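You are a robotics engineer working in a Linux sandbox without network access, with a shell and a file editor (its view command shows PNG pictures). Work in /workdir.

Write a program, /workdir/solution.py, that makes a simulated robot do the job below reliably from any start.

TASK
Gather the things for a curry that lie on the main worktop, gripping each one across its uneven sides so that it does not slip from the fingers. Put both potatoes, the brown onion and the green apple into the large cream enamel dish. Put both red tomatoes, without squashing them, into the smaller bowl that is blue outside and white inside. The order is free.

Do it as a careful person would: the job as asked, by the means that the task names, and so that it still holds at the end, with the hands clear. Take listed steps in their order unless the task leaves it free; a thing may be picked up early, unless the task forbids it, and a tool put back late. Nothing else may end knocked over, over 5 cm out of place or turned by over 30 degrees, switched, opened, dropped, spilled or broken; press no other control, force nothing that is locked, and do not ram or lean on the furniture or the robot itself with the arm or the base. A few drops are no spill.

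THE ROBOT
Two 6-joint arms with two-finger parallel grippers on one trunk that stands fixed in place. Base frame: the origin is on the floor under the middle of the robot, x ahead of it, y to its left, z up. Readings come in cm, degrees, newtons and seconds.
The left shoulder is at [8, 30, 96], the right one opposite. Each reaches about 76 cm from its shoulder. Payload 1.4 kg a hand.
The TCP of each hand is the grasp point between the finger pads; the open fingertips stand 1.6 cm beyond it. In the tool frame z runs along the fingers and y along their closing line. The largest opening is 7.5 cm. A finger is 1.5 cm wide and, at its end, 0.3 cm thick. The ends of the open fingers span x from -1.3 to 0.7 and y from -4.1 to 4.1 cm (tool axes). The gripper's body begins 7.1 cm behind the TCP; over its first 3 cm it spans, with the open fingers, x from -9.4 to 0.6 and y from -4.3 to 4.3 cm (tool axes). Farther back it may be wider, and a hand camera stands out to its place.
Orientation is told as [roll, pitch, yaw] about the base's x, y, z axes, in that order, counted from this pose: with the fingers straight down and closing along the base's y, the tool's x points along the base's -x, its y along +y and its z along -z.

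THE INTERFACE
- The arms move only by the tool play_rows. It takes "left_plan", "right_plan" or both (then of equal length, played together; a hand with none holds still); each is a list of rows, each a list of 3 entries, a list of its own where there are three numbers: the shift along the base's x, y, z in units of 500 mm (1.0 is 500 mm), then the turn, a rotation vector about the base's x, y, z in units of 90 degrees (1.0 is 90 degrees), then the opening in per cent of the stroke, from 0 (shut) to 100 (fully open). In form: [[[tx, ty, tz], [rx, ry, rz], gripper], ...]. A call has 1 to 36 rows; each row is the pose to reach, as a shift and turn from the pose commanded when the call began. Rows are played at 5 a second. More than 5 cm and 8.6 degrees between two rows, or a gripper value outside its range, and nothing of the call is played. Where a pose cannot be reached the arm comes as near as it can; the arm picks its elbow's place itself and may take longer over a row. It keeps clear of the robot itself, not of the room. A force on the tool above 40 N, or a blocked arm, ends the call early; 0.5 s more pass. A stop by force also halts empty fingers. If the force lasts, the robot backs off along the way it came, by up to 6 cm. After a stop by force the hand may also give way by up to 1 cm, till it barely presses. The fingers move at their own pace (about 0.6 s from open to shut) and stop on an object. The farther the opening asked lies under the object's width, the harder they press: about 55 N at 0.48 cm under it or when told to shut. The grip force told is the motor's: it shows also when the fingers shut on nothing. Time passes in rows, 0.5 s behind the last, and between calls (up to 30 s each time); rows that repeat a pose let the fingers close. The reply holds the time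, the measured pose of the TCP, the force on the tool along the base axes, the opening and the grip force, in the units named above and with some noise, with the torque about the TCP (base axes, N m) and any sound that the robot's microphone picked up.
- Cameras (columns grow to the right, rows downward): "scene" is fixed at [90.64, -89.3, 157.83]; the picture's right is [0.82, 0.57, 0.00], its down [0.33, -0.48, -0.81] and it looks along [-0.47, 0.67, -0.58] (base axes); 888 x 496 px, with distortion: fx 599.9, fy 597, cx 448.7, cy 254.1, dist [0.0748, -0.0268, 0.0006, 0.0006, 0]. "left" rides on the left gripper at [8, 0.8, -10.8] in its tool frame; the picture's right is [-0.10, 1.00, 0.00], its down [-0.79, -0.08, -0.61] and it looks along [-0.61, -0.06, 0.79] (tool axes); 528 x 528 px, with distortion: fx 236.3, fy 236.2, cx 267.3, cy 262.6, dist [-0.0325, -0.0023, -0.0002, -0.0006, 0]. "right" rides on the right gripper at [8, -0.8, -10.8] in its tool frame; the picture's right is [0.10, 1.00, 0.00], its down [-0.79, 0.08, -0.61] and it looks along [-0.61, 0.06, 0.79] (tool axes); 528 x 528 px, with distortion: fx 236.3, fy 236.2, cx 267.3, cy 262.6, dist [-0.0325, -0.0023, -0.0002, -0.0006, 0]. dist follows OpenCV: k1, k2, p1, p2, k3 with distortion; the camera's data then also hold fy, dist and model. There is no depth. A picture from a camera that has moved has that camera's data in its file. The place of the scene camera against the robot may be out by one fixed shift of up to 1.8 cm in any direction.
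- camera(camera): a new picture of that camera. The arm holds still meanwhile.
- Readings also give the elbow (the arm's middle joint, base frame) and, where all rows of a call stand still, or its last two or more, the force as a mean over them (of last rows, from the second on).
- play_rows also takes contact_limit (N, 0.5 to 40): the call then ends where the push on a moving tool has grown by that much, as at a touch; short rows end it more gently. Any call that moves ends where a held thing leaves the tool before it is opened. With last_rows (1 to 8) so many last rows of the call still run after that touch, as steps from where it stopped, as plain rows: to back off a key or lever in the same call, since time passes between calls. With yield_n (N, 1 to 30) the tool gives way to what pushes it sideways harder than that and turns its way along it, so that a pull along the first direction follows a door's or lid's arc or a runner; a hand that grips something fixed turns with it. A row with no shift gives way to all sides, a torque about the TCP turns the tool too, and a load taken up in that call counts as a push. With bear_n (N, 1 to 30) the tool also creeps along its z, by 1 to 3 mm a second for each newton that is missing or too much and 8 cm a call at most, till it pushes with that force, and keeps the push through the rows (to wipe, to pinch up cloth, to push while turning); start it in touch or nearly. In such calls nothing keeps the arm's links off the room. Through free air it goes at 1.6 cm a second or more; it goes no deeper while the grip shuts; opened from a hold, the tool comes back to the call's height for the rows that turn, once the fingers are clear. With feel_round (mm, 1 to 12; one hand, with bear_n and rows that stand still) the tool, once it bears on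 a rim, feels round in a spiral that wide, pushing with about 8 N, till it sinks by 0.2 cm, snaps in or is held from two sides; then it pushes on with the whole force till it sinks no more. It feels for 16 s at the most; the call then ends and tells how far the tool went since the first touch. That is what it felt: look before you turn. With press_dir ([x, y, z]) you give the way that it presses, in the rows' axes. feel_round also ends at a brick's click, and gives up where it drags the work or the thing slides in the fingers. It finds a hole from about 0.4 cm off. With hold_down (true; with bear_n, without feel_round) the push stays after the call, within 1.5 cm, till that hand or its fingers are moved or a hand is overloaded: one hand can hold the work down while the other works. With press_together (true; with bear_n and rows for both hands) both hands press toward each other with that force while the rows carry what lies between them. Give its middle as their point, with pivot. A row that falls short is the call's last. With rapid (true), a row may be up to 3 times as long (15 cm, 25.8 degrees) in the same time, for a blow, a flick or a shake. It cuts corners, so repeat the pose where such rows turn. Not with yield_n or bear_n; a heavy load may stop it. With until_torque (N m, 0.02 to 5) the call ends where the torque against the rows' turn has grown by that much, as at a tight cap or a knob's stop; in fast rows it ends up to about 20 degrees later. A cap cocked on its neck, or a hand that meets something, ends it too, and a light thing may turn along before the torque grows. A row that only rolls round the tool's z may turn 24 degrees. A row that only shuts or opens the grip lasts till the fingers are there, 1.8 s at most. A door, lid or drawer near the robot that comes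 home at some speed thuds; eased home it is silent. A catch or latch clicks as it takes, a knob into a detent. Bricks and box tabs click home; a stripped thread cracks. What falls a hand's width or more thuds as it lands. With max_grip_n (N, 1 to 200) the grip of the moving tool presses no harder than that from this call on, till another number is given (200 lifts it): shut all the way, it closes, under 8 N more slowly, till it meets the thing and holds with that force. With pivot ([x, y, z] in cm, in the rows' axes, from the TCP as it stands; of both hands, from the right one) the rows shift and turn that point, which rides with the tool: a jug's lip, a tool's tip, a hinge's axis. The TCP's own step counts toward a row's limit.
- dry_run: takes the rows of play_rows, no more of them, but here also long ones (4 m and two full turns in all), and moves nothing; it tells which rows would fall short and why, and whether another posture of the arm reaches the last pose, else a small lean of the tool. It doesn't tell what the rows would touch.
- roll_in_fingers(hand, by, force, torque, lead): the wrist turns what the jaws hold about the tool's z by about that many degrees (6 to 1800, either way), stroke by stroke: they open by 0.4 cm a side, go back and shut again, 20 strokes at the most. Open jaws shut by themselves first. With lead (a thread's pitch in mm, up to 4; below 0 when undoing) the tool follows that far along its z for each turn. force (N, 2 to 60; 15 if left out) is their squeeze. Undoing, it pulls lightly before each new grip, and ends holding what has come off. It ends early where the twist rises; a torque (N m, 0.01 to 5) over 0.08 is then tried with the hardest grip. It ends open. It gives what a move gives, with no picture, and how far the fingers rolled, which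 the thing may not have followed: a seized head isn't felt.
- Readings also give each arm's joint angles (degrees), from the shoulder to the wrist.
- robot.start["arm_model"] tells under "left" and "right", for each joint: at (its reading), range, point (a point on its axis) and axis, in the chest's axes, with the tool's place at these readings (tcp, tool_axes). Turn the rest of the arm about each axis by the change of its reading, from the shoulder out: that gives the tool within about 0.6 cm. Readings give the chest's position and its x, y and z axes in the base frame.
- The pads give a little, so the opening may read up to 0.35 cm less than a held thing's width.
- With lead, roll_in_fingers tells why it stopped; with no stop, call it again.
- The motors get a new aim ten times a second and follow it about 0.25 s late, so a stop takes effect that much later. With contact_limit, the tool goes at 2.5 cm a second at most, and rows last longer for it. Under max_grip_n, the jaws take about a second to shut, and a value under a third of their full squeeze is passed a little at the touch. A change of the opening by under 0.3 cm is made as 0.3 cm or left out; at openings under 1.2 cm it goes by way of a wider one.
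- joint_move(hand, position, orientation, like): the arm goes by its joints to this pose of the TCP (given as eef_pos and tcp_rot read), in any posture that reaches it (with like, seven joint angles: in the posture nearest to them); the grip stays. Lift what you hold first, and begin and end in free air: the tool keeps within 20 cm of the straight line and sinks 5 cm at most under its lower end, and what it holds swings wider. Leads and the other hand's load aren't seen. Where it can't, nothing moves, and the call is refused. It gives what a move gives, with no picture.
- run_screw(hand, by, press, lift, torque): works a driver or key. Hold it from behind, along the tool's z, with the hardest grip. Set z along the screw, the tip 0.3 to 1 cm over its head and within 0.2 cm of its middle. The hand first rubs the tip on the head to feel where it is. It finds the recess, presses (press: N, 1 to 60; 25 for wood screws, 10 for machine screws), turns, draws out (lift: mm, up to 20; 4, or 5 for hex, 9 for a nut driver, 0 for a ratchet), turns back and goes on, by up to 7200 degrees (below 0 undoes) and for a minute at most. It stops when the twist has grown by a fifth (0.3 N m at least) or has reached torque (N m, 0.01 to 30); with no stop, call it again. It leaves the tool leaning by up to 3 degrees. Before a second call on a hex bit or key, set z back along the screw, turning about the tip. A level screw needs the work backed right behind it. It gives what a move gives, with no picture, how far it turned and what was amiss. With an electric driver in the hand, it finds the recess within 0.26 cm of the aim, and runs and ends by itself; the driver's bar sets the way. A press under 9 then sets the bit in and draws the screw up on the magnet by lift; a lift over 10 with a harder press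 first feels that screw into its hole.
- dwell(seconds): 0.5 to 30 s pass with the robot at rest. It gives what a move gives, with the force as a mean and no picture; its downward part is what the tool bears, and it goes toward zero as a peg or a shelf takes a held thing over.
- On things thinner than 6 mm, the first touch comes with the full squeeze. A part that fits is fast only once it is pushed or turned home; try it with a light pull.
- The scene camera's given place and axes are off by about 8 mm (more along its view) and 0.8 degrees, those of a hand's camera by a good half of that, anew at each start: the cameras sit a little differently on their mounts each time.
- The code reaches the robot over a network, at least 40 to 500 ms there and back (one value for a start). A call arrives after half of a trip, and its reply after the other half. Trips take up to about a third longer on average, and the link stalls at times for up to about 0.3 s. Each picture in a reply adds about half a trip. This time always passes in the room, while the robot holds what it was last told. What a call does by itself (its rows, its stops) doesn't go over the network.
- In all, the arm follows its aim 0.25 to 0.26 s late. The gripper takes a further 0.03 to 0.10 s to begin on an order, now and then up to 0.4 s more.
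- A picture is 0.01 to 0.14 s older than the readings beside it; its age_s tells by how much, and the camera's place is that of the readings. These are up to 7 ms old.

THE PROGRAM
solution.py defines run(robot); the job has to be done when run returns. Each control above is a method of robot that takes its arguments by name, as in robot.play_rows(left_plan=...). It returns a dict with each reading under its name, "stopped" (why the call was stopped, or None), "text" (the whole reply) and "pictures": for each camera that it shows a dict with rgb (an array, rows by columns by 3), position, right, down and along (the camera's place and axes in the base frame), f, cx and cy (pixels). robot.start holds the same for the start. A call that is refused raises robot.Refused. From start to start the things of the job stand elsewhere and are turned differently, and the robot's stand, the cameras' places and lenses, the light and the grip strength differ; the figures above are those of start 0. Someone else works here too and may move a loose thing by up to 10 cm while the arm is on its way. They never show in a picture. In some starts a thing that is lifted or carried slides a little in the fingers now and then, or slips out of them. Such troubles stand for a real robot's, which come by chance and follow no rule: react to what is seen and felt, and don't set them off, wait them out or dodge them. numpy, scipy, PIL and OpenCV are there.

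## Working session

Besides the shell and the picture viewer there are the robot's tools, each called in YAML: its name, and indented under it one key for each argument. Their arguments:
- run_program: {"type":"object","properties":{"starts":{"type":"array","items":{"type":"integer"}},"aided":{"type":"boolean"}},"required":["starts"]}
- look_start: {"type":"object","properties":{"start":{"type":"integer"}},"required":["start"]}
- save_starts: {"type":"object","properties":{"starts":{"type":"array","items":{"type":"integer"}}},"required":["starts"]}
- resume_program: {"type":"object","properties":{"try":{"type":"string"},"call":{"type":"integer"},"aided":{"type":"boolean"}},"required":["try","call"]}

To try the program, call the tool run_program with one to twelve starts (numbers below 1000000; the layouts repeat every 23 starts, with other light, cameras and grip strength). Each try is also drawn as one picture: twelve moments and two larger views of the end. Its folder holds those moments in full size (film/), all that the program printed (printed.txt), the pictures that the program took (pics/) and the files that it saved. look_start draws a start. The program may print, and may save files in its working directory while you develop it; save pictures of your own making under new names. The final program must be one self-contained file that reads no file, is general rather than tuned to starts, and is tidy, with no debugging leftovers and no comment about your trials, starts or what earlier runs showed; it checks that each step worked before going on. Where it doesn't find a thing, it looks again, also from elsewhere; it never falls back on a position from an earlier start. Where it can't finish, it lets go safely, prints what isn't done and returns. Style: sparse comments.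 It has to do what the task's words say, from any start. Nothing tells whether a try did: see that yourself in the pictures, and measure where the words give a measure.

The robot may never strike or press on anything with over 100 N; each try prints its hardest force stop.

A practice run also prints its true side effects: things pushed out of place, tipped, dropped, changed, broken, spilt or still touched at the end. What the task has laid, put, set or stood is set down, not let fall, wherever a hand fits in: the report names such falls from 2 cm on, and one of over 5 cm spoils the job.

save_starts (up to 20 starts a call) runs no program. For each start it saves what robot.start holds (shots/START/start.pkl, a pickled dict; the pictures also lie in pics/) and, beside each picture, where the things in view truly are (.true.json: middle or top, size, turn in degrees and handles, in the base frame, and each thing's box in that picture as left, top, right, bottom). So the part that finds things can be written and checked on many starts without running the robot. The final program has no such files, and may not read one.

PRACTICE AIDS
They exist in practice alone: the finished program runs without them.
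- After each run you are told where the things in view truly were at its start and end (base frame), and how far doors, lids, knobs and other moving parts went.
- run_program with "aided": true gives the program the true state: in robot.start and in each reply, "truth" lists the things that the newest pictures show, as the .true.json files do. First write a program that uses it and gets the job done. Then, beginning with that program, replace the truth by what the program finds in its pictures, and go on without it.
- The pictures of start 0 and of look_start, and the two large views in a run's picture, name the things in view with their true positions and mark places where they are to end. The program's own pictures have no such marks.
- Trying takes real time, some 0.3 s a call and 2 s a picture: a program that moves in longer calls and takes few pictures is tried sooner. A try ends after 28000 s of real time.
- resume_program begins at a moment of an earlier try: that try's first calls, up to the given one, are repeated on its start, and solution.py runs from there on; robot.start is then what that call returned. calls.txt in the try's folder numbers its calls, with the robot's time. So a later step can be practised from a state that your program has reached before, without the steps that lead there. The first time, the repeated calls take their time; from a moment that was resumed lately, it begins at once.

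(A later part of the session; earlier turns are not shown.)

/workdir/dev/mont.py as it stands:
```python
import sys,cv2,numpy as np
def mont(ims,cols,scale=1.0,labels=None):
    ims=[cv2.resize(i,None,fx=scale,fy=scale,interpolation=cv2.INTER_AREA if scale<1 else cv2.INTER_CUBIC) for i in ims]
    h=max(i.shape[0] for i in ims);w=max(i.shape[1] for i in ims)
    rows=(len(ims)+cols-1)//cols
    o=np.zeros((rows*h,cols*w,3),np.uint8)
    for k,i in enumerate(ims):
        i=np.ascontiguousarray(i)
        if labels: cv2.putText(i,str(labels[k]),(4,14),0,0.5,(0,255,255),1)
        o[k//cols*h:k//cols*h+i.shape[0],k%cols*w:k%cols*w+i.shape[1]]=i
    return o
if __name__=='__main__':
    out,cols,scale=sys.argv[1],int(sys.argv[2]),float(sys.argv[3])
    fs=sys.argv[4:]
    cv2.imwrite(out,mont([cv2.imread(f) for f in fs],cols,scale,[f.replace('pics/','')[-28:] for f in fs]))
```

```bash
cd /workdir && sed -n '1,400p' runs/010_start24/trace.txt | cut -c1-220 | tail -170; cat dev/wrap.py
```

```text
193 look right to[48.9 16.6 92.5] ap[47.8  7.7 93.1] to[65.9 31.4 92.4] bo[62.4 10.5 95.5] 
PLAN right apple c0.3 tilt33 slope0 q456 [ 48.  -7. -12.] span48.8 h9.0 p[47.59  7.56 92.41] c[-0.55 -0.   -0.44]
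194   t374 r n6 at [48.15  7.6  96.81] w 7.48 0.1 F [-1.5, -1.4, 1.6] 
195   t375 r n3 at [48.17  7.55 97.13] w 7.48 0.0 F [3.3, 3.4, 1.2] 
196   t376 r n3 at [48.13  7.53 97.18] w 7.48 0.0 F [0.8, 1.4, -1.8] 
197 look right ap[47.8  7.7 93.1] to[48.9 16.7 92.5] to[65.9 31.4 92.4] 
198   t378 r n3 at [47.97  7.56 97.74] w 7.48 0.1 F [2.8, 1.9, -0.5] 
199   t379 r n3 at [47.65  7.31 97.26] w 7.48 0.0 F [5.2, 4.9, 2.1] 
200   t381 r n3 at [47.59  7.56 97.15] w 7.48 0.0 F [-8.0, -9.5, -3.8] 
201   t382 r n4 at [47.78  7.64 95.29] w 7.48 0.2 F [-4.1, -2.3, -0.2] 
202   t384 r n3 at [47.67  7.63 94.81] w 7.48 0.1 F [-4.8, -3.8, 0.1] 
203 look right ap[47.8  7.7 93.1] to[65.9 31.4 92.4] to[48.8 16.6 92.5] 
204   t386 r n5 at [47.56  7.95 92.63] w 7.48 0.0 F [-5.2, -5.2, 0.1] 
205   t387 r n3 at [47.67  7.71 92.26] w 7.48 0.0 F [1.6, 2.0, 1.5] 
206 look right ap[47.8  7.7 93.1] to[65.8 31.5 92.4] 
207   t390 r n6 at [47.69  7.68 92.19] w 6.75 18.3 F [2.4, 3.3, 3.2] 
208   t393 r n10 at [ 47.28   7.33 100.92] w 6.75 17.9 F [5.4, 4.6, -1.1] 
209 look right to[48.9 16.7 92.5] LOAD [-0.45 -0.   -0.64]
PLAN right dish c-0.5 tilt34 slope-12 q456 [47.  3. 26.] span49.0 h9.0 p[ 63.01 -25.86  93.35] load at [-2.76 -3.77 94.11]
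210   t398 r n17 at [ 62.23 -25.02 101.5 ] w 6.75 18.0 F [6.4, 1.7, 0.5] 
211 look scene to[65.8 31.5 92.4] to[48.8 16.6 92.5] on[ 69.1 -24.8  93.4] di[ 65.8 -21.9  97.4] 
212 look right po[ 68.1 -18.8  92.5]166 on[ 69.1 -24.8  93.4] di[ 65.8 -21.9  97.4] LOAD [-0.44 -0.   -0.63]
PLAN right dish c-0.6 tilt34 slope12 q456 [ 48.   3. -17.] span49.2 h8.5 p[ 61.87 -19.32  93.71] load at [-3.86  2.46 94.46]
213   t403 r n11 at [ 61.38 -20.15 102.11] w 6.75 18.1 F [-4.1, -0.8, -2.5] 
214 look scene to[48.8 16.6 92.5] to[65.8 31.6 92.4] on[ 69.  -24.8  93.4] po[ 68.1 -18.8  92.5]166 di[ 65.8 -22.   97.4] 
215 look right po[ 68.1 -18.8  92.5]167 on[ 69.  -24.8  93.4] di[ 65.8 -21.9  97.4] LOAD [-0.45  0.   -0.63]
PLAN right dish c-0.7 tilt34 slope12 q456 [ 48.   3. -17.] span49.2 h8.5 p[ 61.88 -19.31  93.69] load at [-3.86  2.46 94.45]
216   t407 r n8 at [ 61.55 -20.12  96.5 ] w 6.75 18.4 F [2.1, -0.2, 1.8] 
217 look scene to[48.8 16.6 92.5] to[65.8 31.6 92.4] on[ 69.  -24.8  93.5] di[ 65.8 -21.9  97.4] bo[62.4 10.5 95.5] 
218   t409 r n3 at [ 61.51 -20.04  95.98] w 6.75 17.9 F [7.3, -0.1, 0.9] 
219   t411 r n4 at [ 62.02 -20.17  97.35] w 6.75 18.5 F [7.8, 2.1, 0.3] 
220   t412 r n4 at [ 61.76 -19.82  96.11] w 6.75 18.6 F [-4.8, -0.9, -1.2] 
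221   t414 r n4 at [ 61.82 -19.66  95.32] w 6.75 18.6 F [-3.6, -0.7, -1.8] 
222   t415 r n4 at [ 61.81 -19.44  94.47] w 6.75 18.4 F [-8.5, -2.1, -2.9] 
223   t417 r n4 at [ 62.09 -19.25  93.04] w 6.75 18.1 F [-7.8, -0.3, -2.1] 
224 look right  LOAD [-0.45  0.   -0.63]
225   t419 r n3 at [ 62.31 -19.1   93.18] w 7.51 0.1 F [-8.3, -1.9, -1.1] 
226   t421 r n9 at [ 62.38 -20.12 103.33] w 7.51 0.0 F [-0.2, 0.4, -1.8] 
227   t426 r n20 at [ 58.57 -27.32 110.39] w 7.51 0.1 F [2.2, 0.2, 0.0] 
228 look right ap[ 62.5 -19.8  93.8] on[ 69.1 -24.8  93.5] po[ 70.7 -18.8  92.6]167 di[ 65.8 -21.9  97.4] 
229 look scene to[48.8 16.6 92.5] to[65.8 31.6 92.4] di[ 65.8 -21.9  97.4] 
PLAN left tomato c0.5 tilt6 slope-0 q456 [77.  0.  2.] span49.0 h9.5 p[48.41 16.7  92.23] c[-0.46 -0.   -0.21]
PLAN left tomato c0.5 tilt6 slope-0 q456 [77.  0.  2.] span49.0 h9.5 p[48.41 16.7  92.23] c[-0.46 -0.   -0.21]
230   t433 r n22 at [ 36.86 -29.43 111.67] w 7.51 0.1 F [2.2, -0.8, 2.3] 
231   t436 l n10 at [ 48.42  16.86 102.21] w 7.51 0.1 F [-6.3, 1.9, -3.0] 
232 look scene ap[ 62.5 -19.8  93.8] on[ 69.  -24.7  93.5] di[ 65.8 -21.9  97.4] 
233 look left to[65.8 31.6 92.4] to[48.8 16.6 92.5] ap[ 62.5 -19.8  93.9] di[ 65.7 -21.9  97.4] bo[62.4 10.6 95.5] 
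PLAN left tomato c0.5 tilt6 slope-0 q456 [76.  0.  2.] span48.9 h9.5 p[48.38 16.75 92.23] c[-0.46  0.   -0.21]
234   t439 l n7 at [48.29 16.68 97.33] w 7.51 0.1 F [-2.4, 0.9, 0.6] 
235 look left to[65.8 31.6 92.4] to[48.8 16.6 92.5] bo[62.4 10.6 95.5] 
236   t441 l n5 at [48.37 16.75 94.78] w 7.51 0.0 F [-5.0, 1.1, -1.0] 
237 look left to[48.8 16.7 92.5] to[65.8 31.6 92.4] ap[ 62.5 -19.8  93.8] 
238   t443 l n5 at [48.21 16.84 92.15] w 7.51 0.0 F [-6.1, 1.2, -1.8] 
239 look left to[65.7 31.6 92.4] to[48.7 16.7 92.5] 
240   t446 l n6 at [48.25 16.86 92.18] w 5.86 5.3 F [-4.9, 1.1, 0.2] 
241   t448 l n6 at [48.25 16.86 92.18] w 5.86 5.3 F [-5.8, 1.6, -0.2] 
242   t451 l n10 at [ 48.22  16.88 101.9 ] w 5.86 5.3 F [6.5, -2.9, 0.9] 
243 look left to[65.8 31.6 92.4] ap[ 62.5 -19.8  93.9] di[ 65.7 -21.9  97.4] LOAD [-0.41 -0.   -0.16]
PLAN left bowl c1.5 tilt52 slope-2 q456 [20. 11. 11.] span46.8 h10.0 p[64.6  10.16 93.39] load at [ 2.38 -0.43 93.81]
243 FAULT ('carry', 8, 0.4)
246   t459 l n12 at [ 53.75  14.78 101.35] w 5.1 0.1 F [-3.1, 1.4, -2.2] injected
246 SETBACK the tomato has left the fingers
247   t461 l n3 at [ 53.75  14.78 101.35] w 7.51 0.1 F [-0.9, 0.7, 0.2] 
248   t466 l n23 at [ 52.94  20.44 110.71] w 7.51 0.1 F [2.8, -0.5, 0.8] 
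249   t467 l n3 at [ 52.58  20.42 108.15] w 7.51 0.1 F [-5.3, -0.8, -4.2] 
250 look left to[65.8 31.6 92.4] bo[62.5 10.5 95.5] 
251 look scene ap[ 62.5 -19.9  93.9] on[ 69.  -24.7  93.6] po[ 70.8 -18.8  92.6]185 di[ 65.7 -22.   97.4] 
252   t477 l n36 at [ 48.43  13.23 106.62] w 7.51 0.0 F [-4.9, 3.6, -4.8] 
253   t479 l n9 at [ 48.91  11.63 107.38] w 7.51 0.1 F [2.1, 0.1, 0.7] 
254 look left on[ 69.1 -24.7  93.5] bo[62.5 10.5 95.5] 
255 look scene ap[ 62.5 -19.9  93.9] on[ 69.1 -24.7  93.5] po[ 70.8 -18.9  92.6]195 di[ 65.7 -22.   97.4] 
256   t487 l n27 at [ 37.11  29.98 111.76] w 7.51 0.1 F [3.0, -0.5, 1.7] 
257 look scene ap[ 62.5 -19.9  93.9] on[ 69.1 -24.7  93.5] po[ 70.9 -18.9  92.6]201 di[ 65.7 -22.   97.4] 
258   t490 l n10 at [ 31.24  47.55 111.97] w 7.51 0.1 F [2.2, 0.6, 1.6] 
259 look left to[65.8 31.7 92.4] 
260   t494 l n10 at [ 37.23  29.92 111.48] w 7.51 0.0 F [-2.6, 0.9, -4.0] 
261 look left to[65.9 31.6 92.4] ap[ 62.5 -19.9  93.9] di[ 65.8 -22.   97.4] bo[62.5 10.5 95.5] 
262   t497 l n9 at [ 33.27  14.27 111.98] w 7.51 0.1 F [-1.8, 1.2, -3.2] 
263 look left to[65.9 31.6 92.4] ap[ 62.5 -20.   94. ] di[ 65.8 -22.   97.4] bo[62.5 10.5 95.5] 
264   t500 l n9 at [ 36.91  29.99 111.68] w 7.51 0.2 F [0.4, -0.3, 1.0] 
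265   t503 r n10 at [ 31.65 -47.47 111.58] w 7.51 0.1 F [-2.4, 2.2, -2.5] 
266 look right di[ 65.8 -22.   97.4] 
267   t506 r n10 at [ 37.22 -29.85 111.44] w 7.51 0.0 F [1.3, -0.5, 2.3] 
268 RELOC potato [ 66.92 -39.14  91.95] cov0.56
268 look right on[ 69.1 -24.8  93.5] to[65.8 31.6 92.4] po[ 67.1 -39.2  92. ]19 di[ 65.8 -21.9  97.4] bo[62.5 10.6 95.5] 
269   t509 r n9 at [ 33.12 -14.28 111.39] w 7.51 0.0 F [1.2, 0.4, 0.6] 
270 look right ap[ 62.5 -19.9  94. ] on[ 69.1 -24.8  93.5] di[ 65.8 -21.9  97.4] bo[62.5 10.5 95.5] 
271   t516 r n28 at [ 59.55 -28.04 112.77] w 7.51 0.0 F [5.0, -0.1, 4.0] 
272 look right ap[ 62.5 -19.9  94. ] on[ 69.1 -24.8  93.5] po[ 70.9 -18.8  92.5]192 di[ 65.8 -21.9  97.4] 
273 RELOC bowl [61.02  5.4  95.5 ] cov0.86
273 look scene to[65.8 31.6 92.4] ap[ 62.4 -19.9  94. ] on[ 69.1 -24.8  93.5] di[ 65.7 -21.9  97.4] bo[62.7  8.3 95.6] 
274   t525 r n36 at [ 59.07 -20.1  108.02] w 7.51 0.1 F [2.2, 0.7, -0.1] 
275   t528 r n9 at [ 59.52 -18.44 108.98] w 7.51 0.2 F [2.2, 1.2, 0.5] 
276 look right ap[ 62.5 -19.9  94. ] on[ 69.1 -24.8  93.5] po[ 71.  -18.8  92.5]187 di[ 65.8 -21.9  97.4] 
277 look scene ap[ 62.5 -19.9  94. ] on[ 69.1 -24.8  93.5] di[ 65.8 -21.9  97.4] 
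278   t534 r n25 at [ 36.9  -29.83 111.89] w 7.51 0.1 F [1.9, 0.5, -0.5] 
279   t539 l n20 at [ 57.42  14.21 109.19] w 7.51 0.0 F [-4.0, 0.6, -1.7] 
280 RELOC bowl [62.72 10.34 95.5 ] cov0.93
280 look left to[65.9 31.5 92.4] bo[62.7 10.3 95.5] 
281 look scene ap[ 62.5 -19.9  94. ] on[ 69.  -24.8  93.5] di[ 65.8 -22.   97.4] 
282   t548 l n36 at [ 55.79   8.13 107.91] w 7.51 0.0 F [-4.6, 2.5, -4.0] 
283   t551 l n9 at [ 56.     6.44 109.21] w 7.51 0.0 F [1.5, 0.0, 1.3] 
284 look left ap[ 62.5 -20.   94. ] di[ 65.8 -22.   97.4] bo[62.7 10.4 95.5] 
285 look scene ap[ 62.5 -20.   94. ] on[ 69.  -24.8  93.5] di[ 65.8 -22.   97.4] 
PLAN left tomato c2.9 tilt39 slope0 q456 [40. -2. -3.] span49.2 h9.0 p[65.63 31.48 92.25] c[-0.36 -0.    0.06]
PLAN left tomato c2.9 tilt39 slope0 q456 [40. -2. -3.] span49.2 h9.0 p[65.63 31.48 92.25] c[-0.36 -0.    0.06]
286   t559 l n27 at [ 65.93  32.04 101.96] w 7.51 0.0 F [-5.1, -0.2, -1.2] 
287 look scene ap[ 62.5 -20.   94. ] on[ 69.  -24.8  93.5] di[ 65.8 -22.   97.4] 
288 look left to[66.  31.4 92.4] 
PLAN left tomato c2.4 tilt39 slope0 q456 [40. -2. -3.] span49.2 h9.0 p[65.64 31.45 92.26] c[-0.36  0.    0.06]
289   t563 l n7 at [65.88 31.25 97.84] w 7.51 0.0 F [1.2, -0.5, 1.3] 
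290   t564 l n3 at [65.61 31.61 97.04] w 7.51 0.1 F [2.1, -0.1, 0.6] 
291 look left to[65.9 31.4 92.4] 
292   t566 l n5 at [65.66 31.27 95.37] w 7.51 0.1 F [0.1, 0.7, 2.0] 
293   t568 l n3 at [65.73 31.56 94.76] w 7.51 0.0 F [-4.9, -0.6, -0.7] 
294 look left to[65.9 31.5 92.4] 
295   t570 l n5 at [65.8  31.58 92.31] w 7.51 0.1 F [-7.6, -1.1, -1.4] 
296 look left to[65.9 31.5 92.4] 
297   t574 l n6 at [65.75 31.59 92.29] w 5.86 5.0 F [-6.1, 0.1, -0.1] 
298   t576 l n6 at [65.75 31.59 92.29] w 5.86 5.7 F [-6.8, 0.1, 1.3] 
299   t578 l n10 at [ 65.43  31.59 101.57] w 5.86 5.4 F [-0.8, -0.8, -3.3] 
300 look left bo[62.7 10.4 95.5] LOAD [-0.17 -0.    0.03]
PLAN left bowl c0.7 tilt48 slope2 q456 [ 30. -10. -12.] span48.9 h9.0 p[64.87  9.23 93.55] load at [ 2.29 -1.29 93.65]
301   t582 l n11 at [ 64.35   9.17 101.55] w 5.86 5.6 F [2.9, -0.8, -0.6] 
302 look scene ap[ 62.5 -20.   94. ] on[ 69.  -24.8  93.5] po[ 71.  -18.9  92.5]195 di[ 65.8 -22.   97.4] 
303 look left bo[62.7 10.4 95.5] LOAD [-0.15 -0.    0.05]
PLAN left bowl c0.7 tilt48 slope2 q456 [ 31. -10. -12.] span48.9 h9.0 p[64.87  9.18 93.57] load at [ 2.29 -1.29 93.65]
304   t587 l n7 at [64.73  9.22 97.28] w 5.86 5.4 F [0.9, -1.6, 0.8] 
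305 look scene ap[ 62.5 -20.   94. ] on[ 69.  -24.8  93.5] di[ 65.8 -22.   97.4] 
306   t589 l n4 at [64.74  9.12 96.09] w 5.86 5.1 F [-5.3, 1.4, -0.6] 
307   t590 l n4 at [64.93  9.17 94.82] w 5.86 5.5 F [-5.6, 0.8, -1.6] 
308   t592 l n4 at [64.97  9.2  93.66] w 5.86 5.3 F [-3.9, 1.3, -0.8] 
309   t593 l n3 at [65.    9.15 93.62] w 5.86 5.9 F [-1.2, 1.0, 2.1] 
310 look left  LOAD [-0.15 -0.    0.05]
311   t595 l n3 at [65.1   9.11 93.35] w 6.86 0.1 F [-7.0, 2.0, -0.3] 
312   t598 l n9 at [ 65.3    9.01 102.42] w 6.86 0.1 F [8.9, -2.1, 2.7] 
313   t600 l n3 at [ 65.26   8.99 102.27] w 7.45 0.0 F [0.2, 0.2, 0.1] 
314   t606 l n27 at [ 58.48  16.46 110.15] w 7.45 0.1 F [6.5, -1.0, 3.0] 
315 look left to[64.6  9.3 93.6] bo[62.7 10.3 95.5] 
316 look scene ap[ 62.5 -20.   94. ] on[ 69.  -24.8  93.5] po[ 71.  -18.9  92.5]201 di[ 65.8 -22.   97.4] 
PLAN right potato c1.9 tilt47 slope0 q456 [35. 23. 23.] span49.2 h9.5 p[ 66.55 -39.46  92.22] c[-0.16 -0.    0.57]
PLAN right potato c1.9 tilt47 slope0 q456 [35. 23. 23.] span49.2 h9.5 p[ 66.55 -39.46  92.22] c[-0.16 -0.    0.57]
317   t614 l n21 at [ 37.15  29.76 112.17] w 7.45 0.1 F [2.9, -0.7, 2.0] 
318   t618 r n15 at [ 66.75 -39.98 101.57] w 7.51 0.1 F [-2.0, 1.0, 0.8] 
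319 look scene to[64.6  9.3 93.6] bo[62.6 10.4 95.5] 
320 look right po[ 66.8 -39.4  91.9]21 
PLAN right potato c2.5 tilt47 slope0 q456 [35. 23. 23.] span49.0 h9.5 p[ 66.35 -39.57  92.22] c[-0.16 -0.    0.57]
321   t621 r n6 at [ 66.6  -39.47  96.06] w 7.51 0.0 F [-3.6, 0.9, 0.7] 
322   t623 r n4 at [ 66.26 -39.84  95.65] w 7.51 0.0 F [-4.9, 2.0, -1.7] 
323   t624 r n4 at [ 66.31 -39.51  96.22] w 7.51 0.1 F [-7.6, 2.2, -1.4] 
324 look right po[ 66.7 -39.3  91.9]25 
325   t626 r n3 at [ 66.22 -39.48  96.57] w 7.51 0.1 F [4.4, -0.7, -1.0] 
326   t628 r n3 at [ 66.18 -39.43  96.4 ] w 7.51 0.1 F [-2.0, -0.1, -1.5] 
327   t629 r n3 at [ 66.24 -39.56  96.23] w 7.51 0.0 F [-0.9, -0.1, 1.3] 
328   t630 r n5 at [ 66.19 -39.41  93.75] w 7.51 0.1 F [-7.3, 2.0, -0.4] 
329   t632 r n3 at [ 66.15 -39.56  93.24] w 7.51 0.0 F [-5.5, 1.9, -1.9] 
330   t634 r n4 at [ 66.09 -39.46  93.51] w 7.51 0.0 F [10.9, -2.7, -0.6] 
331 look right po[ 66.9 -39.2  91.9]28 
332   t636 r n4 at [ 66.39 -39.45  93.9 ] w 7.51 0.1 F [-7.5, 1.4, -1.2] 
333   t637 r n3 at [ 66.41 -39.33  93.77] w 7.51 0.0 F [-0.9, 0.1, -0.4] 
334   t638 r n3 at [ 66.45 -39.46  93.86] w 7.51 0.0 F [-0.4, 1.0, -1.5] 
335   t640 r n4 at [ 66.52 -39.2   91.94] w 7.51 0.0 F [-4.6, 0.5, 0.1] 
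336   t641 r n3 at [ 66.49 -39.42  91.61] w 7.51 0.1 F [-0.3, 1.1, 1.5] 
337   t642 r n3 at [ 66.58 -39.29  91.57] w 7.51 0.2 F [-9.1, 2.2, -0.1] 
338 look right po[ 67.  -39.1  91.9]29 
339   t644 r n3 at [ 66.76 -39.35  91.74] w 7.51 0.2 F [-7.2, 1.7, -0.9] 
340   t646 r n3 at [ 66.89 -39.34  91.87] w 7.51 0.1 F [1.4, 0.1, 0.4] 
341   t647 r n3 at [ 66.79 -39.3   92.02] w 7.51 0.1 F [8.8, -1.8, 0.0] 
342   t650 r n6 at [ 66.64 -39.24  91.91] w 5.54 19.3 F [5.3, -0.8, 1.4] 
343   t653 r n11 at [ 66.05 -39.31 101.32] w 5.54 19.8 F [6.3, -2.2, -0.4] 


# ---- DEV ----
import pickle, traceback, sys
class Rec:
    def __init__(s, robot):
        s.r = robot; s.start = robot.start; s.Refused = robot.Refused; s.log = [("start", {}, s.slim(robot.start))]
    def slim(s, o):
        o = dict(o); o["pictures"] = {k: dict(p, rgb=cv2.imencode(".png", np.asarray(p["rgb"]))[1]) for k, p in o.get("pictures", {}).items()}
        return o
    def __getattr__(s, n):
        f = getattr(s.r, n)
        def g(**k):
            o = f(**k); s.log.append((n, k, s.slim(o))); return o
        return g
TRACE = []
def say(*a): TRACE.append(" ".join(str(x) for x in a))
def instrument(count):
    np.set_printoptions(suppress=True, precision=2, linewidth=190)
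    def wrap(owner, name, after):
        f = getattr(owner, name) if owner else globals()[name]
        def g(*a, **k):
            r = f(*a, **k); after(r, *a, **k); return r
        setattr(owner, name, g) if owner else globals().__setitem__(name, g)
    def looked(r, job, cam):
        say(count(), "look", cam.name, " ".join(f"{t.kind[:2]}{t.place.round(1)}" + (f"{job.belief.mean[t.slots[3]]:.0f}" if t.kind == "potato" else "") for t in r if not t.held), f"LOAD {cam.load_place}" if getattr(cam, "load", 0) else "")
    def played(r, arm, aims, *a, **k):
        h = arm.name; o = arm.reply
        say(count(), f"  t{o['time']:.0f} {h[0]} n{len(aims)} at", arm.pose[0], "w", arm.width, o[h + "_grip_force"], "F", o[h + "_contact_force"], r or "", *[l for l in o["text"].split("\n") if "sound" in l.lower()])
    def planned(pl, world, arm, thing, *a, **k):
        p, ax = pl.pose(0); q, span = joints_for(arm.name, p, ax)
        say("PLAN", arm.name, thing.kind, f"c{pl.cost:.1f} tilt{np.degrees(np.arccos(min(1,-ax[2,2]))):.0f} slope{np.degrees(np.arcsin(ax[2,1])):.0f} q456 {q[3:].round()} span{span:.1f} h{pl.height} p{p}", f"load at {p + ax @ arm.load_place - thing.place * [1, 1, 0]}" if arm.load else f"c{(thing.place - p) @ ax}")
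    wrap(Job, "look", looked); wrap(Arm, "play", played); wrap(None, "plan_grasp", planned); wrap(None, "plan_release", planned)
    wrap(World, "relocate", lambda r, w, v, pose, s, *a: r and say(count(), "RELOC", r.kind, r.place, f"cov{s.coverage:.2f}"))
    wrap(Setback, "__init__", lambda r, e, *a: say(count(), "SETBACK", *a))
FAULTS = {}
def faults(robot):
    # key: start's scene camera x; value: list of (kind of fault, n-th pick)
    plan = FAULTS.get(round(robot.start["pictures"]["scene"]["position"][0], 1), []); n = [0]
    def due(name):
        for f in plan:
            if f[:2] == (name, n[0]): plan.remove(f); say(len(robot.log) - 1, "FAULT", f); return f
    pick0, hover0, play0 = Job.pick, Job.hover, Arm.play
    def pick(job, arm, thing):
        n[0] += 1; f = due("moved")
        if f: job.belief.mean[thing.slots] += f[2]
        return pick0(job, arm, thing)
    def hover(job, arm, target, mp):
        f = arm.load and due("vessel")
        if f:
            for t in job.world.contents(target) + [target]: job.belief.mean[t.slots] += f[2]
        return hover0(job, arm, target, mp)
    def play(arm, aims, **o):
        f = arm.load and len(aims) > 6 and (due("lift") or (arm.pose[0][2] > 99 and due("carry")))
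        if f:
            k = max(1, int(len(aims) * f[2])); play0(arm, aims[:k]); was = arm.opening
            arm.opening = 7.5; play0(arm, [arm.aim] * 4); arm.opening = was; play0(arm, [arm.aim] * 5)
            arm.aim = arm.aim + [0, 1.5, 0, 1.5, 0, 0]; arm.adrift = True
            return "injected"
        return play0(arm, aims, **o)
    Job.pick, Job.hover, Arm.play = pick, hover, play
_run = run
def run(robot):
    robot = Rec(robot); faults(robot); instrument(lambda: len(robot.log) - 1)
    try: _run(robot)
    except Exception: traceback.print_exc(file=sys.stdout)
    finally:
        pickle.dump(robot.log, open("log.pkl", "wb")); open("trace.txt", "w").write("\n".join(TRACE) + "\n")
```

```bash
cd /workdir && python3 dev/moved.py runs/010_start24 | cut -c1-200 | tail -50; cat dev/moved.py dev/show.py dev/fault.py
```

```text
runs/010_start24 ['#47 potato [ 67.9 -38.1  92. ] from [ 49.2 -37.2  91.8]', '#324 rooibos tea bag [ 97.5 -54.3  90.9] from [ 97.5 -49.7  90.9]', '#347 enamel dish [ 66.1 -12.4  93.8] from [ 66.4 -21.
import sys,pickle,numpy as np
for d in sys.argv[1:]:
    L=pickle.load(open(d+'/log.pkl','rb'));S={};ev=[]
    for i,(n,k,o) in enumerate(L):
        if not o['pictures']: continue
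        for t in o.get('truth',[]):
            c=np.array(t['centre']);l=S.setdefault(t['name'],[])
            if not any(np.linalg.norm(c-x)<0.7 for x in l):
                if l and i>26 and abs(c[2]-l[0][2])<0.3 and t['name'] not in('orange half','slice of bread'): ev.append(f"#{i} {t['name']} {c} from {min(l,key=lambda x:np.linalg.norm(c-x))}")
                l.append(c)
    print(d,ev)
import sys,pickle,cv2; sys.path.insert(0,'dev')
from mont import mont
ims=[];lab=[]
for a in sys.argv[3:]:
    if not a.isdigit(): L=pickle.load(open(f'runs/{a}/log.pkl','rb')); run=a; continue
    for k,p in L[int(a)][2]['pictures'].items(): ims.append(cv2.imdecode(p['rgb'],1)[...,::-1]); lab.append(f'{run} {a} {k}')
cv2.imwrite('pics/show.png',mont(ims,int(sys.argv[1]),float(sys.argv[2]),lab))
import sys,pickle
F=eval(sys.argv[1]); D={round(pickle.load(open(f'shots/{s}/start.pkl','rb'))['pictures']['scene']['position'][0],1):v for s,v in F.items()}
assert len(D)==len(F)
s=open('solution.py').read(); open('solution.py','w').write(s.replace('FAULTS = {}',f'FAULTS = {D}')); print(D)
```

```bash
cd /workdir && sed -n '400,500p' runs/010_start24/trace.txt | cut -c1-220; python3 dev/moved.py runs/010_start24; python3 dev/show.py 3 0.8 010_start24 338 344 347 346 319 320
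```

```text
343   t653 r n11 at [ 66.05 -39.31 101.32] w 5.54 19.8 F [6.3, -2.2, -0.4] 
344 look right  LOAD [-0.33  0.    0.27]
PLAN right dish c8.1 tilt47 slope-25 q456 [ 27. -22.  14.] span45.2 h8.5 p[ 62.05 -27.11  94.54] load at [-3.3  -4.97 94.55]
345   t655 r n4 at [ 65.56 -38.98 100.95] w 5.54 18.8 F [0.4, -0.8, -3.3] 
346   t658 r n8 at [ 61.67 -26.38  99.88] w 5.54 19.2 F [5.7, -0.7, -0.1] 
347 look scene bo[62.6 10.2 95.5] 
348 look right  LOAD [-0.35  0.    0.25]
349   t661 r n5 at [ 61.4  -24.03 101.7 ] w 5.54 19.2 F [1.9, 0.3, -4.0] 
350   t667 r n28 at [ 58.4  -27.52 111.57] w 5.54 18.6 F [-4.3, 2.1, -4.5] 
351 RELOC dish [ 65.59 -13.2   97.5 ] cov0.60
351 look right di[ 65.5 -13.2  97.5] LOAD [0.04 0.   0.57]
352 RELOC bowl [60.84  4.32 95.5 ] cov0.82
352 look scene bo[63.1  7.9 95.6] 
PLAN right dish c6.7 tilt35 slope-10 q456 [49.  3. 23.] span49.5 h8.5 p[ 62.13 -18.05  94.78] load at [-3.07 -4.79 94.29]
353   t676 r n30 at [ 61.25 -17.46 101.52] w 5.54 19.2 F [-7.5, -1.3, -4.2] 
354 look scene on[ 68.2 -16.7  93.5] di[ 65.5 -13.4  97.5] 
355 look right ap[ 63.  -10.9  93.8] on[ 67.9 -17.1  93.6] to[63.6  5.8 93.8] di[ 65.6 -13.4  97.4] bo[62.8  7.8 95.7] LOAD [0.04 0.   0.57]
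PLAN right dish c5.6 tilt38 slope-14 q456 [ 48. -17.   1.] span49.0 h8.5 p[ 60.83 -17.    94.58] load at [-4.46 -3.64 94.11]
356   t680 r n4 at [ 60.62 -16.84 102.9 ] w 5.54 18.7 F [-4.3, -1.5, -5.1] 
357   t683 r n8 at [ 60.17 -16.03 101.36] w 5.54 18.5 F [-7.4, -3.6, -5.6] 
358 look scene on[ 68.  -17.   93.6] po[ 71.6 -11.8  92.5]47 ap[ 63.  -10.7  93.8] di[ 65.6 -13.4  97.4] 
359 look right ap[ 63.  -10.7  93.9] on[ 67.9 -17.   93.6] di[ 65.6 -13.4  97.4] LOAD [0.04 0.   0.57]
PLAN right dish c5.1 tilt38 slope-14 q456 [ 48. -17.   1.] span49.0 h8.5 p[ 60.79 -16.97  94.58] load at [-4.46 -3.64 94.11]
360   t687 r n7 at [ 60.11 -16.38  96.55] w 5.54 18.8 F [-5.4, -2.4, -2.6] 
361 look scene on[ 67.9 -17.   93.6] 
362   t690 r n4 at [ 60.34 -16.15  97.53] w 5.54 18.7 F [-3.6, -0.1, -3.7] 
363   t691 r n3 at [ 60.37 -16.2   97.45] w 5.54 19.1 F [8.0, 2.8, 1.6] 
364   t693 r n3 at [ 60.54 -16.12  97.74] w 5.54 18.9 F [-7.8, -3.7, -5.6] 
365   t694 r n3 at [ 60.63 -16.49  96.11] w 5.54 18.9 F [-7.4, -3.0, -2.3] 
366   t695 r n3 at [ 60.59 -16.76  95.51] w 5.54 19.3 F [1.1, 0.6, 1.1] 
367   t697 r n3 at [ 60.78 -17.07  94.9 ] w 5.54 18.7 F [2.0, 1.1, 2.4] 
368   t698 r n4 at [ 61.15 -17.18  94.3 ] w 5.54 18.1 F [-6.2, -0.9, 1.4] 
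369 look right  LOAD [0.04 0.   0.57]
370   t701 r n3 at [ 61.22 -17.26  94.46] w 6.53 0.1 F [1.7, 0.5, 1.8] 
371   t703 r n9 at [ 60.96 -16.27 102.87] w 6.53 0.0 F [4.0, 1.9, 0.2] 
372   t705 r n3 at [ 60.96 -16.26 102.88] w 7.51 0.2 F [-0.6, -0.9, -3.2] 
373   t710 r n25 at [ 58.17 -19.25 111.57] w 7.51 0.0 F [3.7, -1.0, 1.8] 
374 look right ap[63.3 -9.7 93.8] on[ 68.2 -17.1  93.6] po[ 62.2 -17.   93. ]32 po[ 71.9 -11.6  92.3]-8 di[ 65.6 -13.4  97.4] 
375 look scene on[ 68.3 -17.   93.7] 
376   t717 r n21 at [ 36.58 -29.36 111.95] w 7.51 0.0 F [3.0, 0.1, 3.5] 
377 look scene ap[63.3 -9.7 93.9] po[ 71.3 -11.4  92.7]-10 on[ 68.2 -17.   93.7] di[ 65.5 -13.4  97.4] 
378   t721 l n10 at [ 31.36  47.72 111.87] w 7.45 0.1 F [1.0, -0.8, -0.2] 
379 look left  
380   t724 l n10 at [ 37.13  29.92 111.73] w 7.45 0.1 F [-2.1, 0.7, -3.8] 
381 look left ap[63.2 -9.8 94. ] to[65.   9.1 93.2] on[ 68.2 -17.   93.7] di[ 65.5 -13.4  97.4] 
382   t728 l n9 at [ 32.89  14.46 111.94] w 7.45 0.0 F [0.8, -0.3, -1.5] 
383 look left to[64.9  9.2 93.2] ap[63.2 -9.9 94.1] on[ 68.2 -17.   93.7] di[ 65.5 -13.4  97.4] 
384   t731 l n9 at [ 36.74  30.02 112.07] w 7.45 0.0 F [2.3, -0.7, 1.3] 
385   t734 r n10 at [ 31.15 -47.32 111.58] w 7.51 0.1 F [-0.5, 1.5, -2.8] 
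386 look right  
387   t737 r n10 at [ 36.45 -29.59 111.55] w 7.51 0.0 F [-0.2, 0.2, -0.3] 
388 look right to[64.7  9.3 93.3] di[ 65.5 -13.4  97.4] 
389   t740 r n9 at [ 32.47 -14.65 111.23] w 7.51 0.0 F [0.2, 0.2, 2.1] 
390 look right to[64.7  9.4 93.3] on[ 68.2 -17.1  93.7] po[ 61.5 -16.4  96.2]20 di[ 65.5 -13.4  97.4] 
391   t747 r n27 at [ 59.28 -19.9  109.43] w 7.51 0.0 F [-6.7, 0.3, -4.2] 
392 look right ap[63.2 -9.8 94.1] on[ 68.3 -17.1  93.7] po[ 71.5 -11.4  92.6]-16 po[ 61.3 -16.5  96. ]23 di[ 65.6 -13.3  97.4] 
393 look scene  
394   t756 r n36 at [ 56.71 -13.62 108.83] w 7.51 0.2 F [2.9, 0.9, 0.3] 
395   t759 r n9 at [ 57.02 -12.03 109.85] w 7.51 0.1 F [2.7, 1.5, 0.3] 
396 RELOC bowl [62.91 10.36 95.5 ] cov0.83
396 look right ap[63.3 -9.8 94.1] to[65.  12.  93.3] on[ 68.3 -17.1  93.7] po[ 61.6 -16.8  95.5]24 po[ 71.1 -11.6  92.8]-11 di[ 65.6 -13.3  97.4] bo[62.9 10.3 95.5] 
397 look scene ap[63.3 -9.8 94.1] on[ 68.2 -17.1  93.7] di[ 65.6 -13.4  97.4] 
398   t766 r n27 at [ 36.75 -29.87 111.54] w 7.51 0.1 F [2.9, 0.3, 2.7] 
399   t771 l n21 at [ 60.14  16.19 108.9 ] w 7.45 0.1 F [0.6, 0.8, 1.3] 
400 look left to[64.8  9.2 93.3] bo[62.9 10.2 95.5] 
401 look scene ap[63.3 -9.8 94.1] po[ 70.9 -11.6  92.9]-10 on[ 68.2 -17.1  93.7] di[ 65.6 -13.4  97.4] 
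402   t781 l n36 at [ 54.97   9.29 106.57] w 7.45 0.0 F [3.5, -0.6, 1.7] 
403   t784 l n9 at [ 55.02   7.79 107.61] w 7.45 0.2 F [5.7, -2.6, 3.7] 
404 look left to[64.8  9.3 93.3] ap[63.3 -9.8 94.1] po[ 70.7 -11.7  93.1]-16 di[ 65.6 -13.4  97.4] bo[62.8 10.3 95.5] 
405 look scene ap[63.3 -9.8 94.1] po[ 70.7 -11.6  93.1]-15 on[ 68.2 -17.1  93.7] di[ 65.6 -13.4  97.4] 
406   t791 l n28 at [ 37.06  30.05 111.83] w 7.45 0.1 F [2.1, -0.1, 3.2] 
runs/010_start24 ['#47 potato [ 67.9 -38.1  92. ] from [ 49.2 -37.2  91.8]', '#324 rooibos tea bag [ 97.5 -54.3  90.9] from [ 97.5 -49.7  90.9]', '#347 enamel dish [ 66.1 -12.4  93.8] from [ 66.4 -21.   93.8]']
```

View /workdir/pics/show.png

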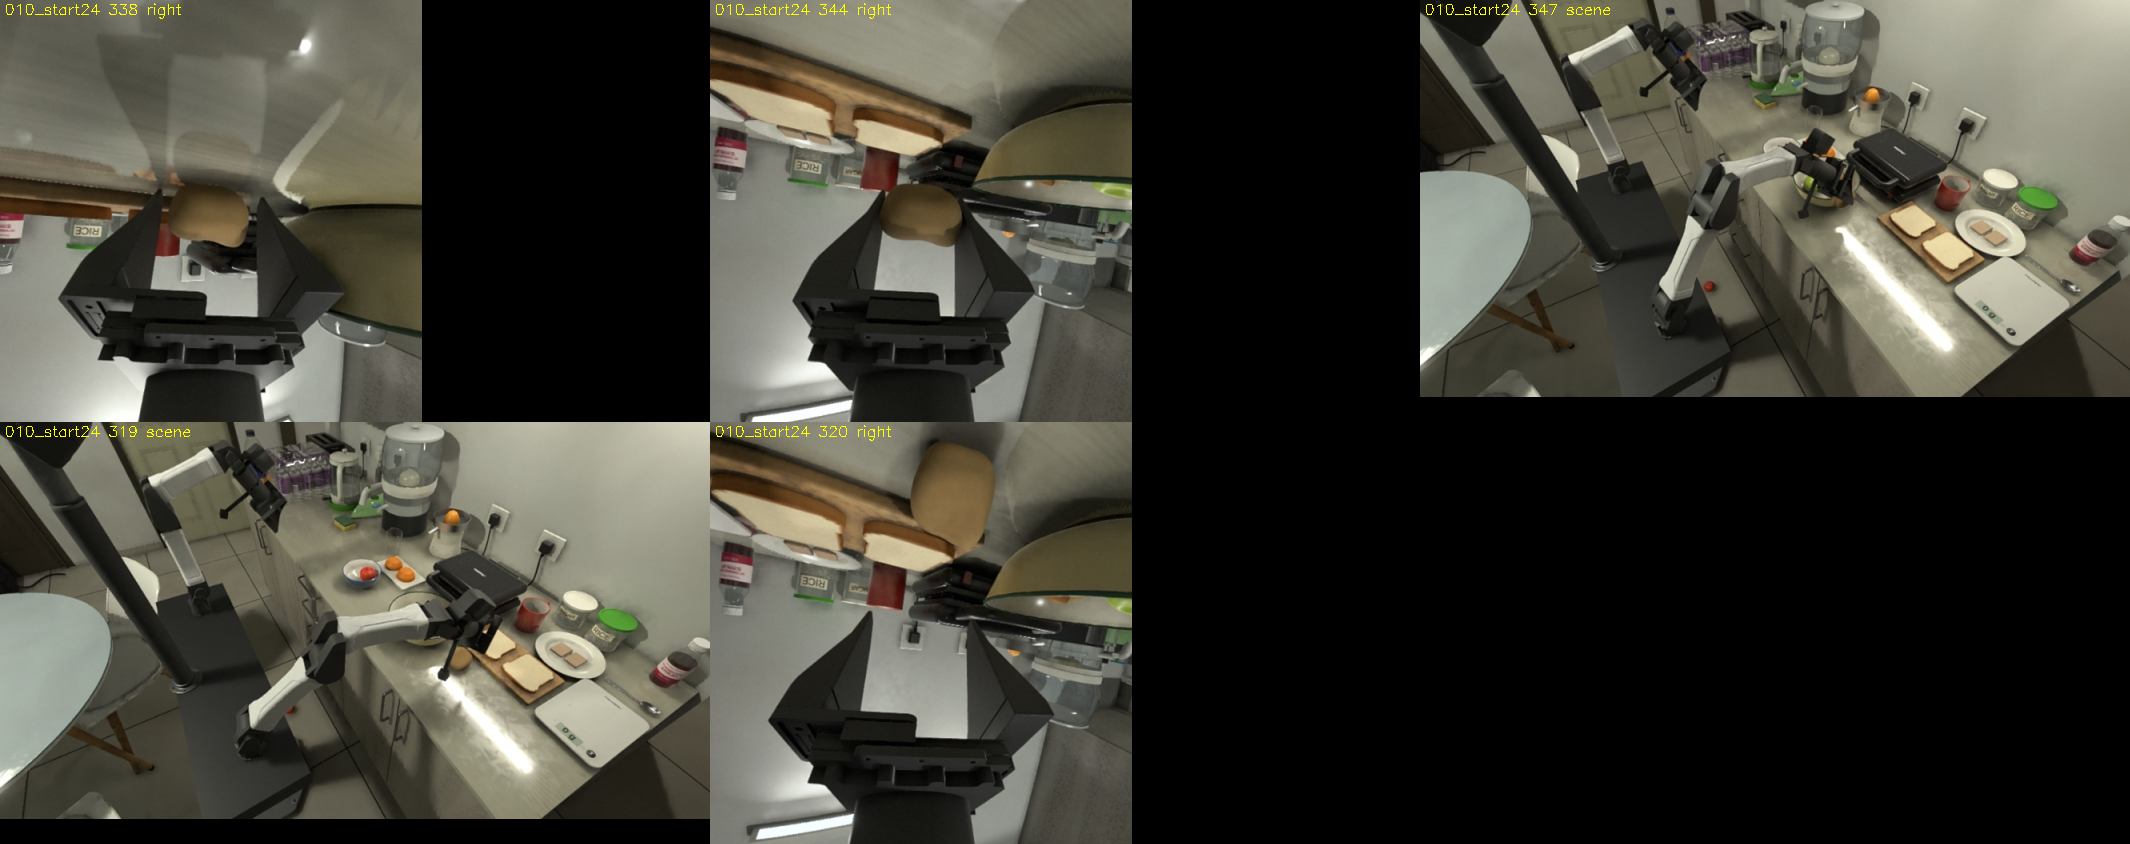

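```bash
cd /workdir && python3 - <<'E'
import pickle,glob
for d in sorted(glob.glob('runs/*')):
    try: L=pickle.load(open(d+'/log.pkl','rb'))
    except Exception as e: continue
    for i,e in enumerate(L):
        try: n,k,o=e
        except: break
        if not isinstance(o,dict): continue
        if o.get('stopped') or 'out of reach' in o.get('text','') or n=='joint_move':
            print(d,i,n,o.get('stopped'),'|',o['text'][:420].replace('\n',' / '))
L=pickle.load(open('runs/010_start24/log.pkl','rb'))
print(L[346][2]['text']); print(L[346][2].keys())
E
grep -l joint_move dev/* runs/*/calls.txt; sed -n '40,80p' runs/010_start24/trace.txt | cut -c1-200
```

```text
runs/003_start0 21 play_rows None | time: 28.7 / left_eef_pos: [53.53, 23.32, 108.81] / left_tcp_rot: [-1.4, -31.4, -13.5] / left_contact_force: [-1.7, 0.6, 1.4] / left_torque: [0.04, -0.04, -0.04] / left_width: 7.49 / left_grip_force: 0.0 / left_joint angles: [6.9, 45.1, 0.0, 16.2, 87.6, 85.2, -5.7] / left_elbow: [26.59, 27.49, 114.6] / left hand out of reach, approached as far as the arm can: row 8 (row 8: joint 4 at its end (1 is at the shoulder); short by 0.8 cm and
runs/008_start14 323 play_rows None | time: 615.1 / left_eef_pos: [37.61, 30.83, 112.34] / left_tcp_rot: [4.6, -29.3, -1.3] / left_contact_force: [1.5, -0.9, 1.8] / left_mean force: [1.45, -0.5, 1.22] / left_torque: [-0.05, -0.02, 0.03] / left_width: 7.49 / left_grip_force: 0.1 / left_joint angles: [0.9, 0.1, 0.0, 72.6, 77.9, 94.4, -0.4] / left_elbow: [8.1, 30.01, 122.4] / right_eef_pos: [69.65, -24.11, 98.49] / right_tcp_rot: [-9.7, -53.7, 17.2] / right_contact_force: [3.1, 0.
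runs/009_start39 166 play_rows stopped in row 6 (left hand): the held thing left the tool; the commanded pose is now the measured one | time: 289.4 / left_eef_pos: [57.14, 13.58, 92.48] / left_tcp_rot: [0.7, -27.7, -20.9] / left_contact_force: [-0.7, 1.2, -1.3] / left_mean force: [-0.01, 0.1, -0.77] / left_torque: [0.0, 0.0, -0.05] / left_width: 5.78 / left_grip_force: 6.3 / left_joint angles: [17.8, 46.9, 0.0, 52.7, 52.7, 89.3, -2.8] / left_elbow: [26.29, 23.51, 114.0] / right_eef_pos: [36.96, -30.0, 112.08] / right_tcp_rot: [-0.3, -28.3, 0.1] / right_contact_force: [2.2, 
runs/009_start39 199 play_rows stopped in row 4 (left hand): the held thing left the tool; the commanded pose is now the measured one | time: 344.7 / left_eef_pos: [63.87, 36.89, 94.92] / left_tcp_rot: [-1.1, -40.3, 22.4] / left_contact_force: [-1.4, -0.3, 0.0] / left_torque: [-0.01, -0.03, 0.01] / left_width: 5.78 / left_grip_force: 8.7 / left_joint angles: [-4.9, 47.0, 0.0, 51.7, 42.1, 100.1, 13.5] / left_elbow: [27.19, 31.8, 114.01] / right_eef_pos: [36.98, -29.96, 112.08] / right_tcp_rot: [-0.4, -28.3, 0.2] / right_contact_force: [0.1, 0.3, 0.5] / right_torque: [-0.04, 
runs/010_start24 44 play_rows None | time: 83.4 / left_eef_pos: [36.67, 24.85, 112.03] / left_tcp_rot: [-0.9, -27.6, -8.6] / left_contact_force: [-1.4, 0.4, -2.2] / left_torque: [0.02, 0.01, 0.0] / left_width: 7.51 / left_grip_force: 0.2 / left_joint angles: [9.2, 0.5, 0.0, 72.4, 79.5, 89.4, 0.5] / left_elbow: [8.2, 29.61, 122.4] / right_eef_pos: [51.26, -38.87, 110.41] / right_tcp_rot: [25.3, -3.3, -89.4] / right_contact_force: [2.2, -1.2, 1.7] / right_torque: [-0.17, -0.32, 
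time: 657.7
left_eef_pos: [37.12, 30.35, 112.09]
left_tcp_rot: [-0.4, -28.9, 1.9]
left_contact_force: [3.5, -1.7, 1.9]
left_torque: [-0.01, -0.05, 0.04]
left_width: 7.45
left_grip_force: 0.2
left_joint angles: [-0.7, -0.7, 0.0, 73.8, 78.0, 90.1, 1.0]
left_elbow: [7.7, 30.0, 122.4]
right_eef_pos: [62.2, -25.21, 100.81]
right_tcp_rot: [-38.2, -42.9, 30.5]
right_contact_force: [5.7, -0.7, -0.1]
right_torque: [-0.07, 0.08, 0.05]
right_width: 5.54
right_grip_force: 19.2
right_joint angles: [13.2, 33.1, 0.0, 70.7, 25.9, 115.6, -14.0]
right_elbow: [22.01, -26.29, 118.11]
right joints allow a turn about the tool's z of: [130.0, -100.0]
chest position: [0.01, 0.01, 95.97]
chest axes: [[1.0, 0.0, 0.0], [0.0, 1.0, 0.0], [0.0, 0.0, 1.0]]
dict_keys(['stopped', 'text', 'time', 'left_eef_pos', 'left_tcp_rot', 'left_contact_force', 'left_torque', 'left_width', 'left_grip_force', 'left_joint angles', 'left_elbow', 'right_eef_pos', 'right_tcp_rot', 'right_contact_force', 'right_torque', 'right_width', 'right_grip_force', 'right_joint angles', 'right_elbow', "right joints allow a turn about the tool's z of", 'chest position', 'chest axes', 'truth', 'pictures'])
33   t55 r n5 at [ 48.53 -37.74  94.81] w 7.51 0.1 F [-3.4, 1.2, -0.8] 
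34 look right po[ 48.7 -37.4  92. ]86 
35   t58 r n5 at [ 48.81 -37.83  92.29] w 7.51 0.2 F [-4.9, 1.1, -0.9] 
36 look right po[ 48.7 -37.5  92. ]87 
37   t61 r n6 at [ 48.8  -37.78  92.27] w 5.83 18.9 F [-5.7, 0.6, 0.5] 
38   t64 r n11 at [ 48.55 -37.61 102.6 ] w 5.83 19.1 F [-1.8, -0.4, -3.1] 
39 look right on[ 49.6 -19.5  92.3] di[ 65.9 -21.3  97.4] LOAD [-0.3   0.    0.24]
PLAN right dish c1.1 tilt44 slope16 q456 [ 36.  -3. -26.] span49.3 h9.5 p[ 66.52 -17.05  93.55] load at [ 0.95  4.16 93.57]
39 FAULT ('carry', 1, 0.3)
42   t74 r n27 at [ 52.56 -34.87 101.96] w 0.0 7.2 F [-1.5, -0.6, -0.1] injected
42 SETBACK the potato has left the fingers
43   t76 r n3 at [ 52.56 -34.88 101.96] w 7.48 0.1 F [0.0, -0.1, -0.8] 
44   t83 r n36 at [ 50.61 -38.64 109.79] w 7.48 0.1 F [2.2, -1.2, 1.7] out of reach
44 SETBACK the right arm stopped short (out of reach)
PLAN right potato c1.7 tilt4 slope4 q456 [  73.    1. -102.] span47.1 h9.5 p[ 53.13 -33.93  92.67] c[-0.74  0.   -0.8 ]
PLAN right potato c1.7 tilt4 slope4 q456 [  73.    1. -102.] span47.1 h9.5 p[ 53.13 -33.93  92.67] c[-0.74  0.   -0.8 ]
45   t87 r n8 at [ 51.7  -33.38 101.86] w 7.48 0.1 F [6.1, -1.9, 3.2] 
46   t88 r n3 at [ 52.92 -33.89 102.01] w 7.48 0.0 F [-5.9, 0.2, -2.3] 
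47 look scene to[48.7 17.1 92.5] to[65.5 32.1 92.4] po[ 48.6 -54.8  92. ]115 on[ 49.6 -19.4  92.3] ap[49.6  4.4 93.1] bo[62.3 11.1 95.5] 
48 look right po[ 48.7 -54.7  92. ]117 on[ 49.5 -19.4  92.3] di[ 66.  -21.3  97.5] 
49   t92 r n6 at [ 50.04 -39.3  109.31] w 7.48 0.0 F [-1.2, 1.7, -3.4] 
50 look right po[ 48.7 -54.7  92. ]118 di[ 65.9 -21.3  97.5] 
51 look scene to[48.7 17.1 92.5] to[65.4 32.1 92.4] on[ 49.6 -19.3  92.3] po[ 48.7 -54.7  92. ]117 ap[49.6  4.3 93.1] bo[62.3 11.  95.5] 
52   t102 r n36 at [ 49.19 -31.38 107.65] w 7.48 0.0 F [-2.1, -0.4, -1.6] 
53   t104 r n9 at [ 50.17 -30.09 108.17] w 7.48 0.0 F [1.6, -0.3, -0.2] 
54 look right on[ 49.6 -19.4  92.3] di[ 65.9 -21.3  97.5] 
55 look scene on[ 49.6 -19.3  92.3] ap[49.5  4.3 93.1] po[ 48.7 -54.7  92. ]116 di[ 65.9 -21.3  97.5] 
56   t111 r n23 at [ 37.14 -30.03 112.09] w 7.48 0.1 F [2.8, 1.1, 2.5] 
57 look scene po[ 48.6 -54.8  92. ]115 on[ 49.7 -19.3  92.3] di[ 66.  -21.3  97.5] 
58   t115 l n12 at [ 31.65  47.94 111.94] w 7.51 0.0 F [0.8, 1.3, 1.4] 
59 look left to[65.5 32.2 92.4] 
60   t118 l n10 at [ 37.05  30.02 112.  ] w 7.51 0.0 F [2.5, 1.9, 1.6] 
61 look left to[48.7 17.1 92.5] to[65.5 32.1 92.4] ap[49.3  4.4 93.1] di[ 65.9 -21.2  97.5] bo[62.3 11.1 95.5] 
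62   t122 l n9 at [ 32.64  14.4  112.32] w 7.51 0.1 F [0.6, 0.6, -0.1] 
63 look left to[65.5 32.1 92.4] to[48.8 17.1 92.5] ap[49.3  4.4 93.1] po[ 48.7 -54.8  92. ]115 on[ 49.6 -19.2  92.3] di[ 65.9 -21.2  97.5] bo[62.3 11.1 95.5] 
64   t124 l n9 at [ 36.93  30.09 111.84] w 7.51 0.1 F [-0.2, 0.6, 0.0] 
65   t127 r n10 at [ 31.18 -47.69 112.24] w 7.48 0.0 F [0.7, 0.3, 1.6] 
66 look right po[ 48.6 -54.8  92. ]116 di[ 65.9 -21.3  97.5] 
67   t131 r n10 at [ 37.15 -30.16 111.89] w 7.48 0.1 F [-2.4, -0.7, -1.8] 
68 look right on[ 49.6 -19.3  92.3] ap[49.4  4.3 93.1] po[ 48.7 -54.8  92. ]118 di[ 65.9 -21.2  97.5] bo[62.3 11.1 95.5] 
69   t134 r n9 at [ 32.9  -14.52 111.99] w 7.48 0.0 F [3.8, 1.6, 3.2] 
```

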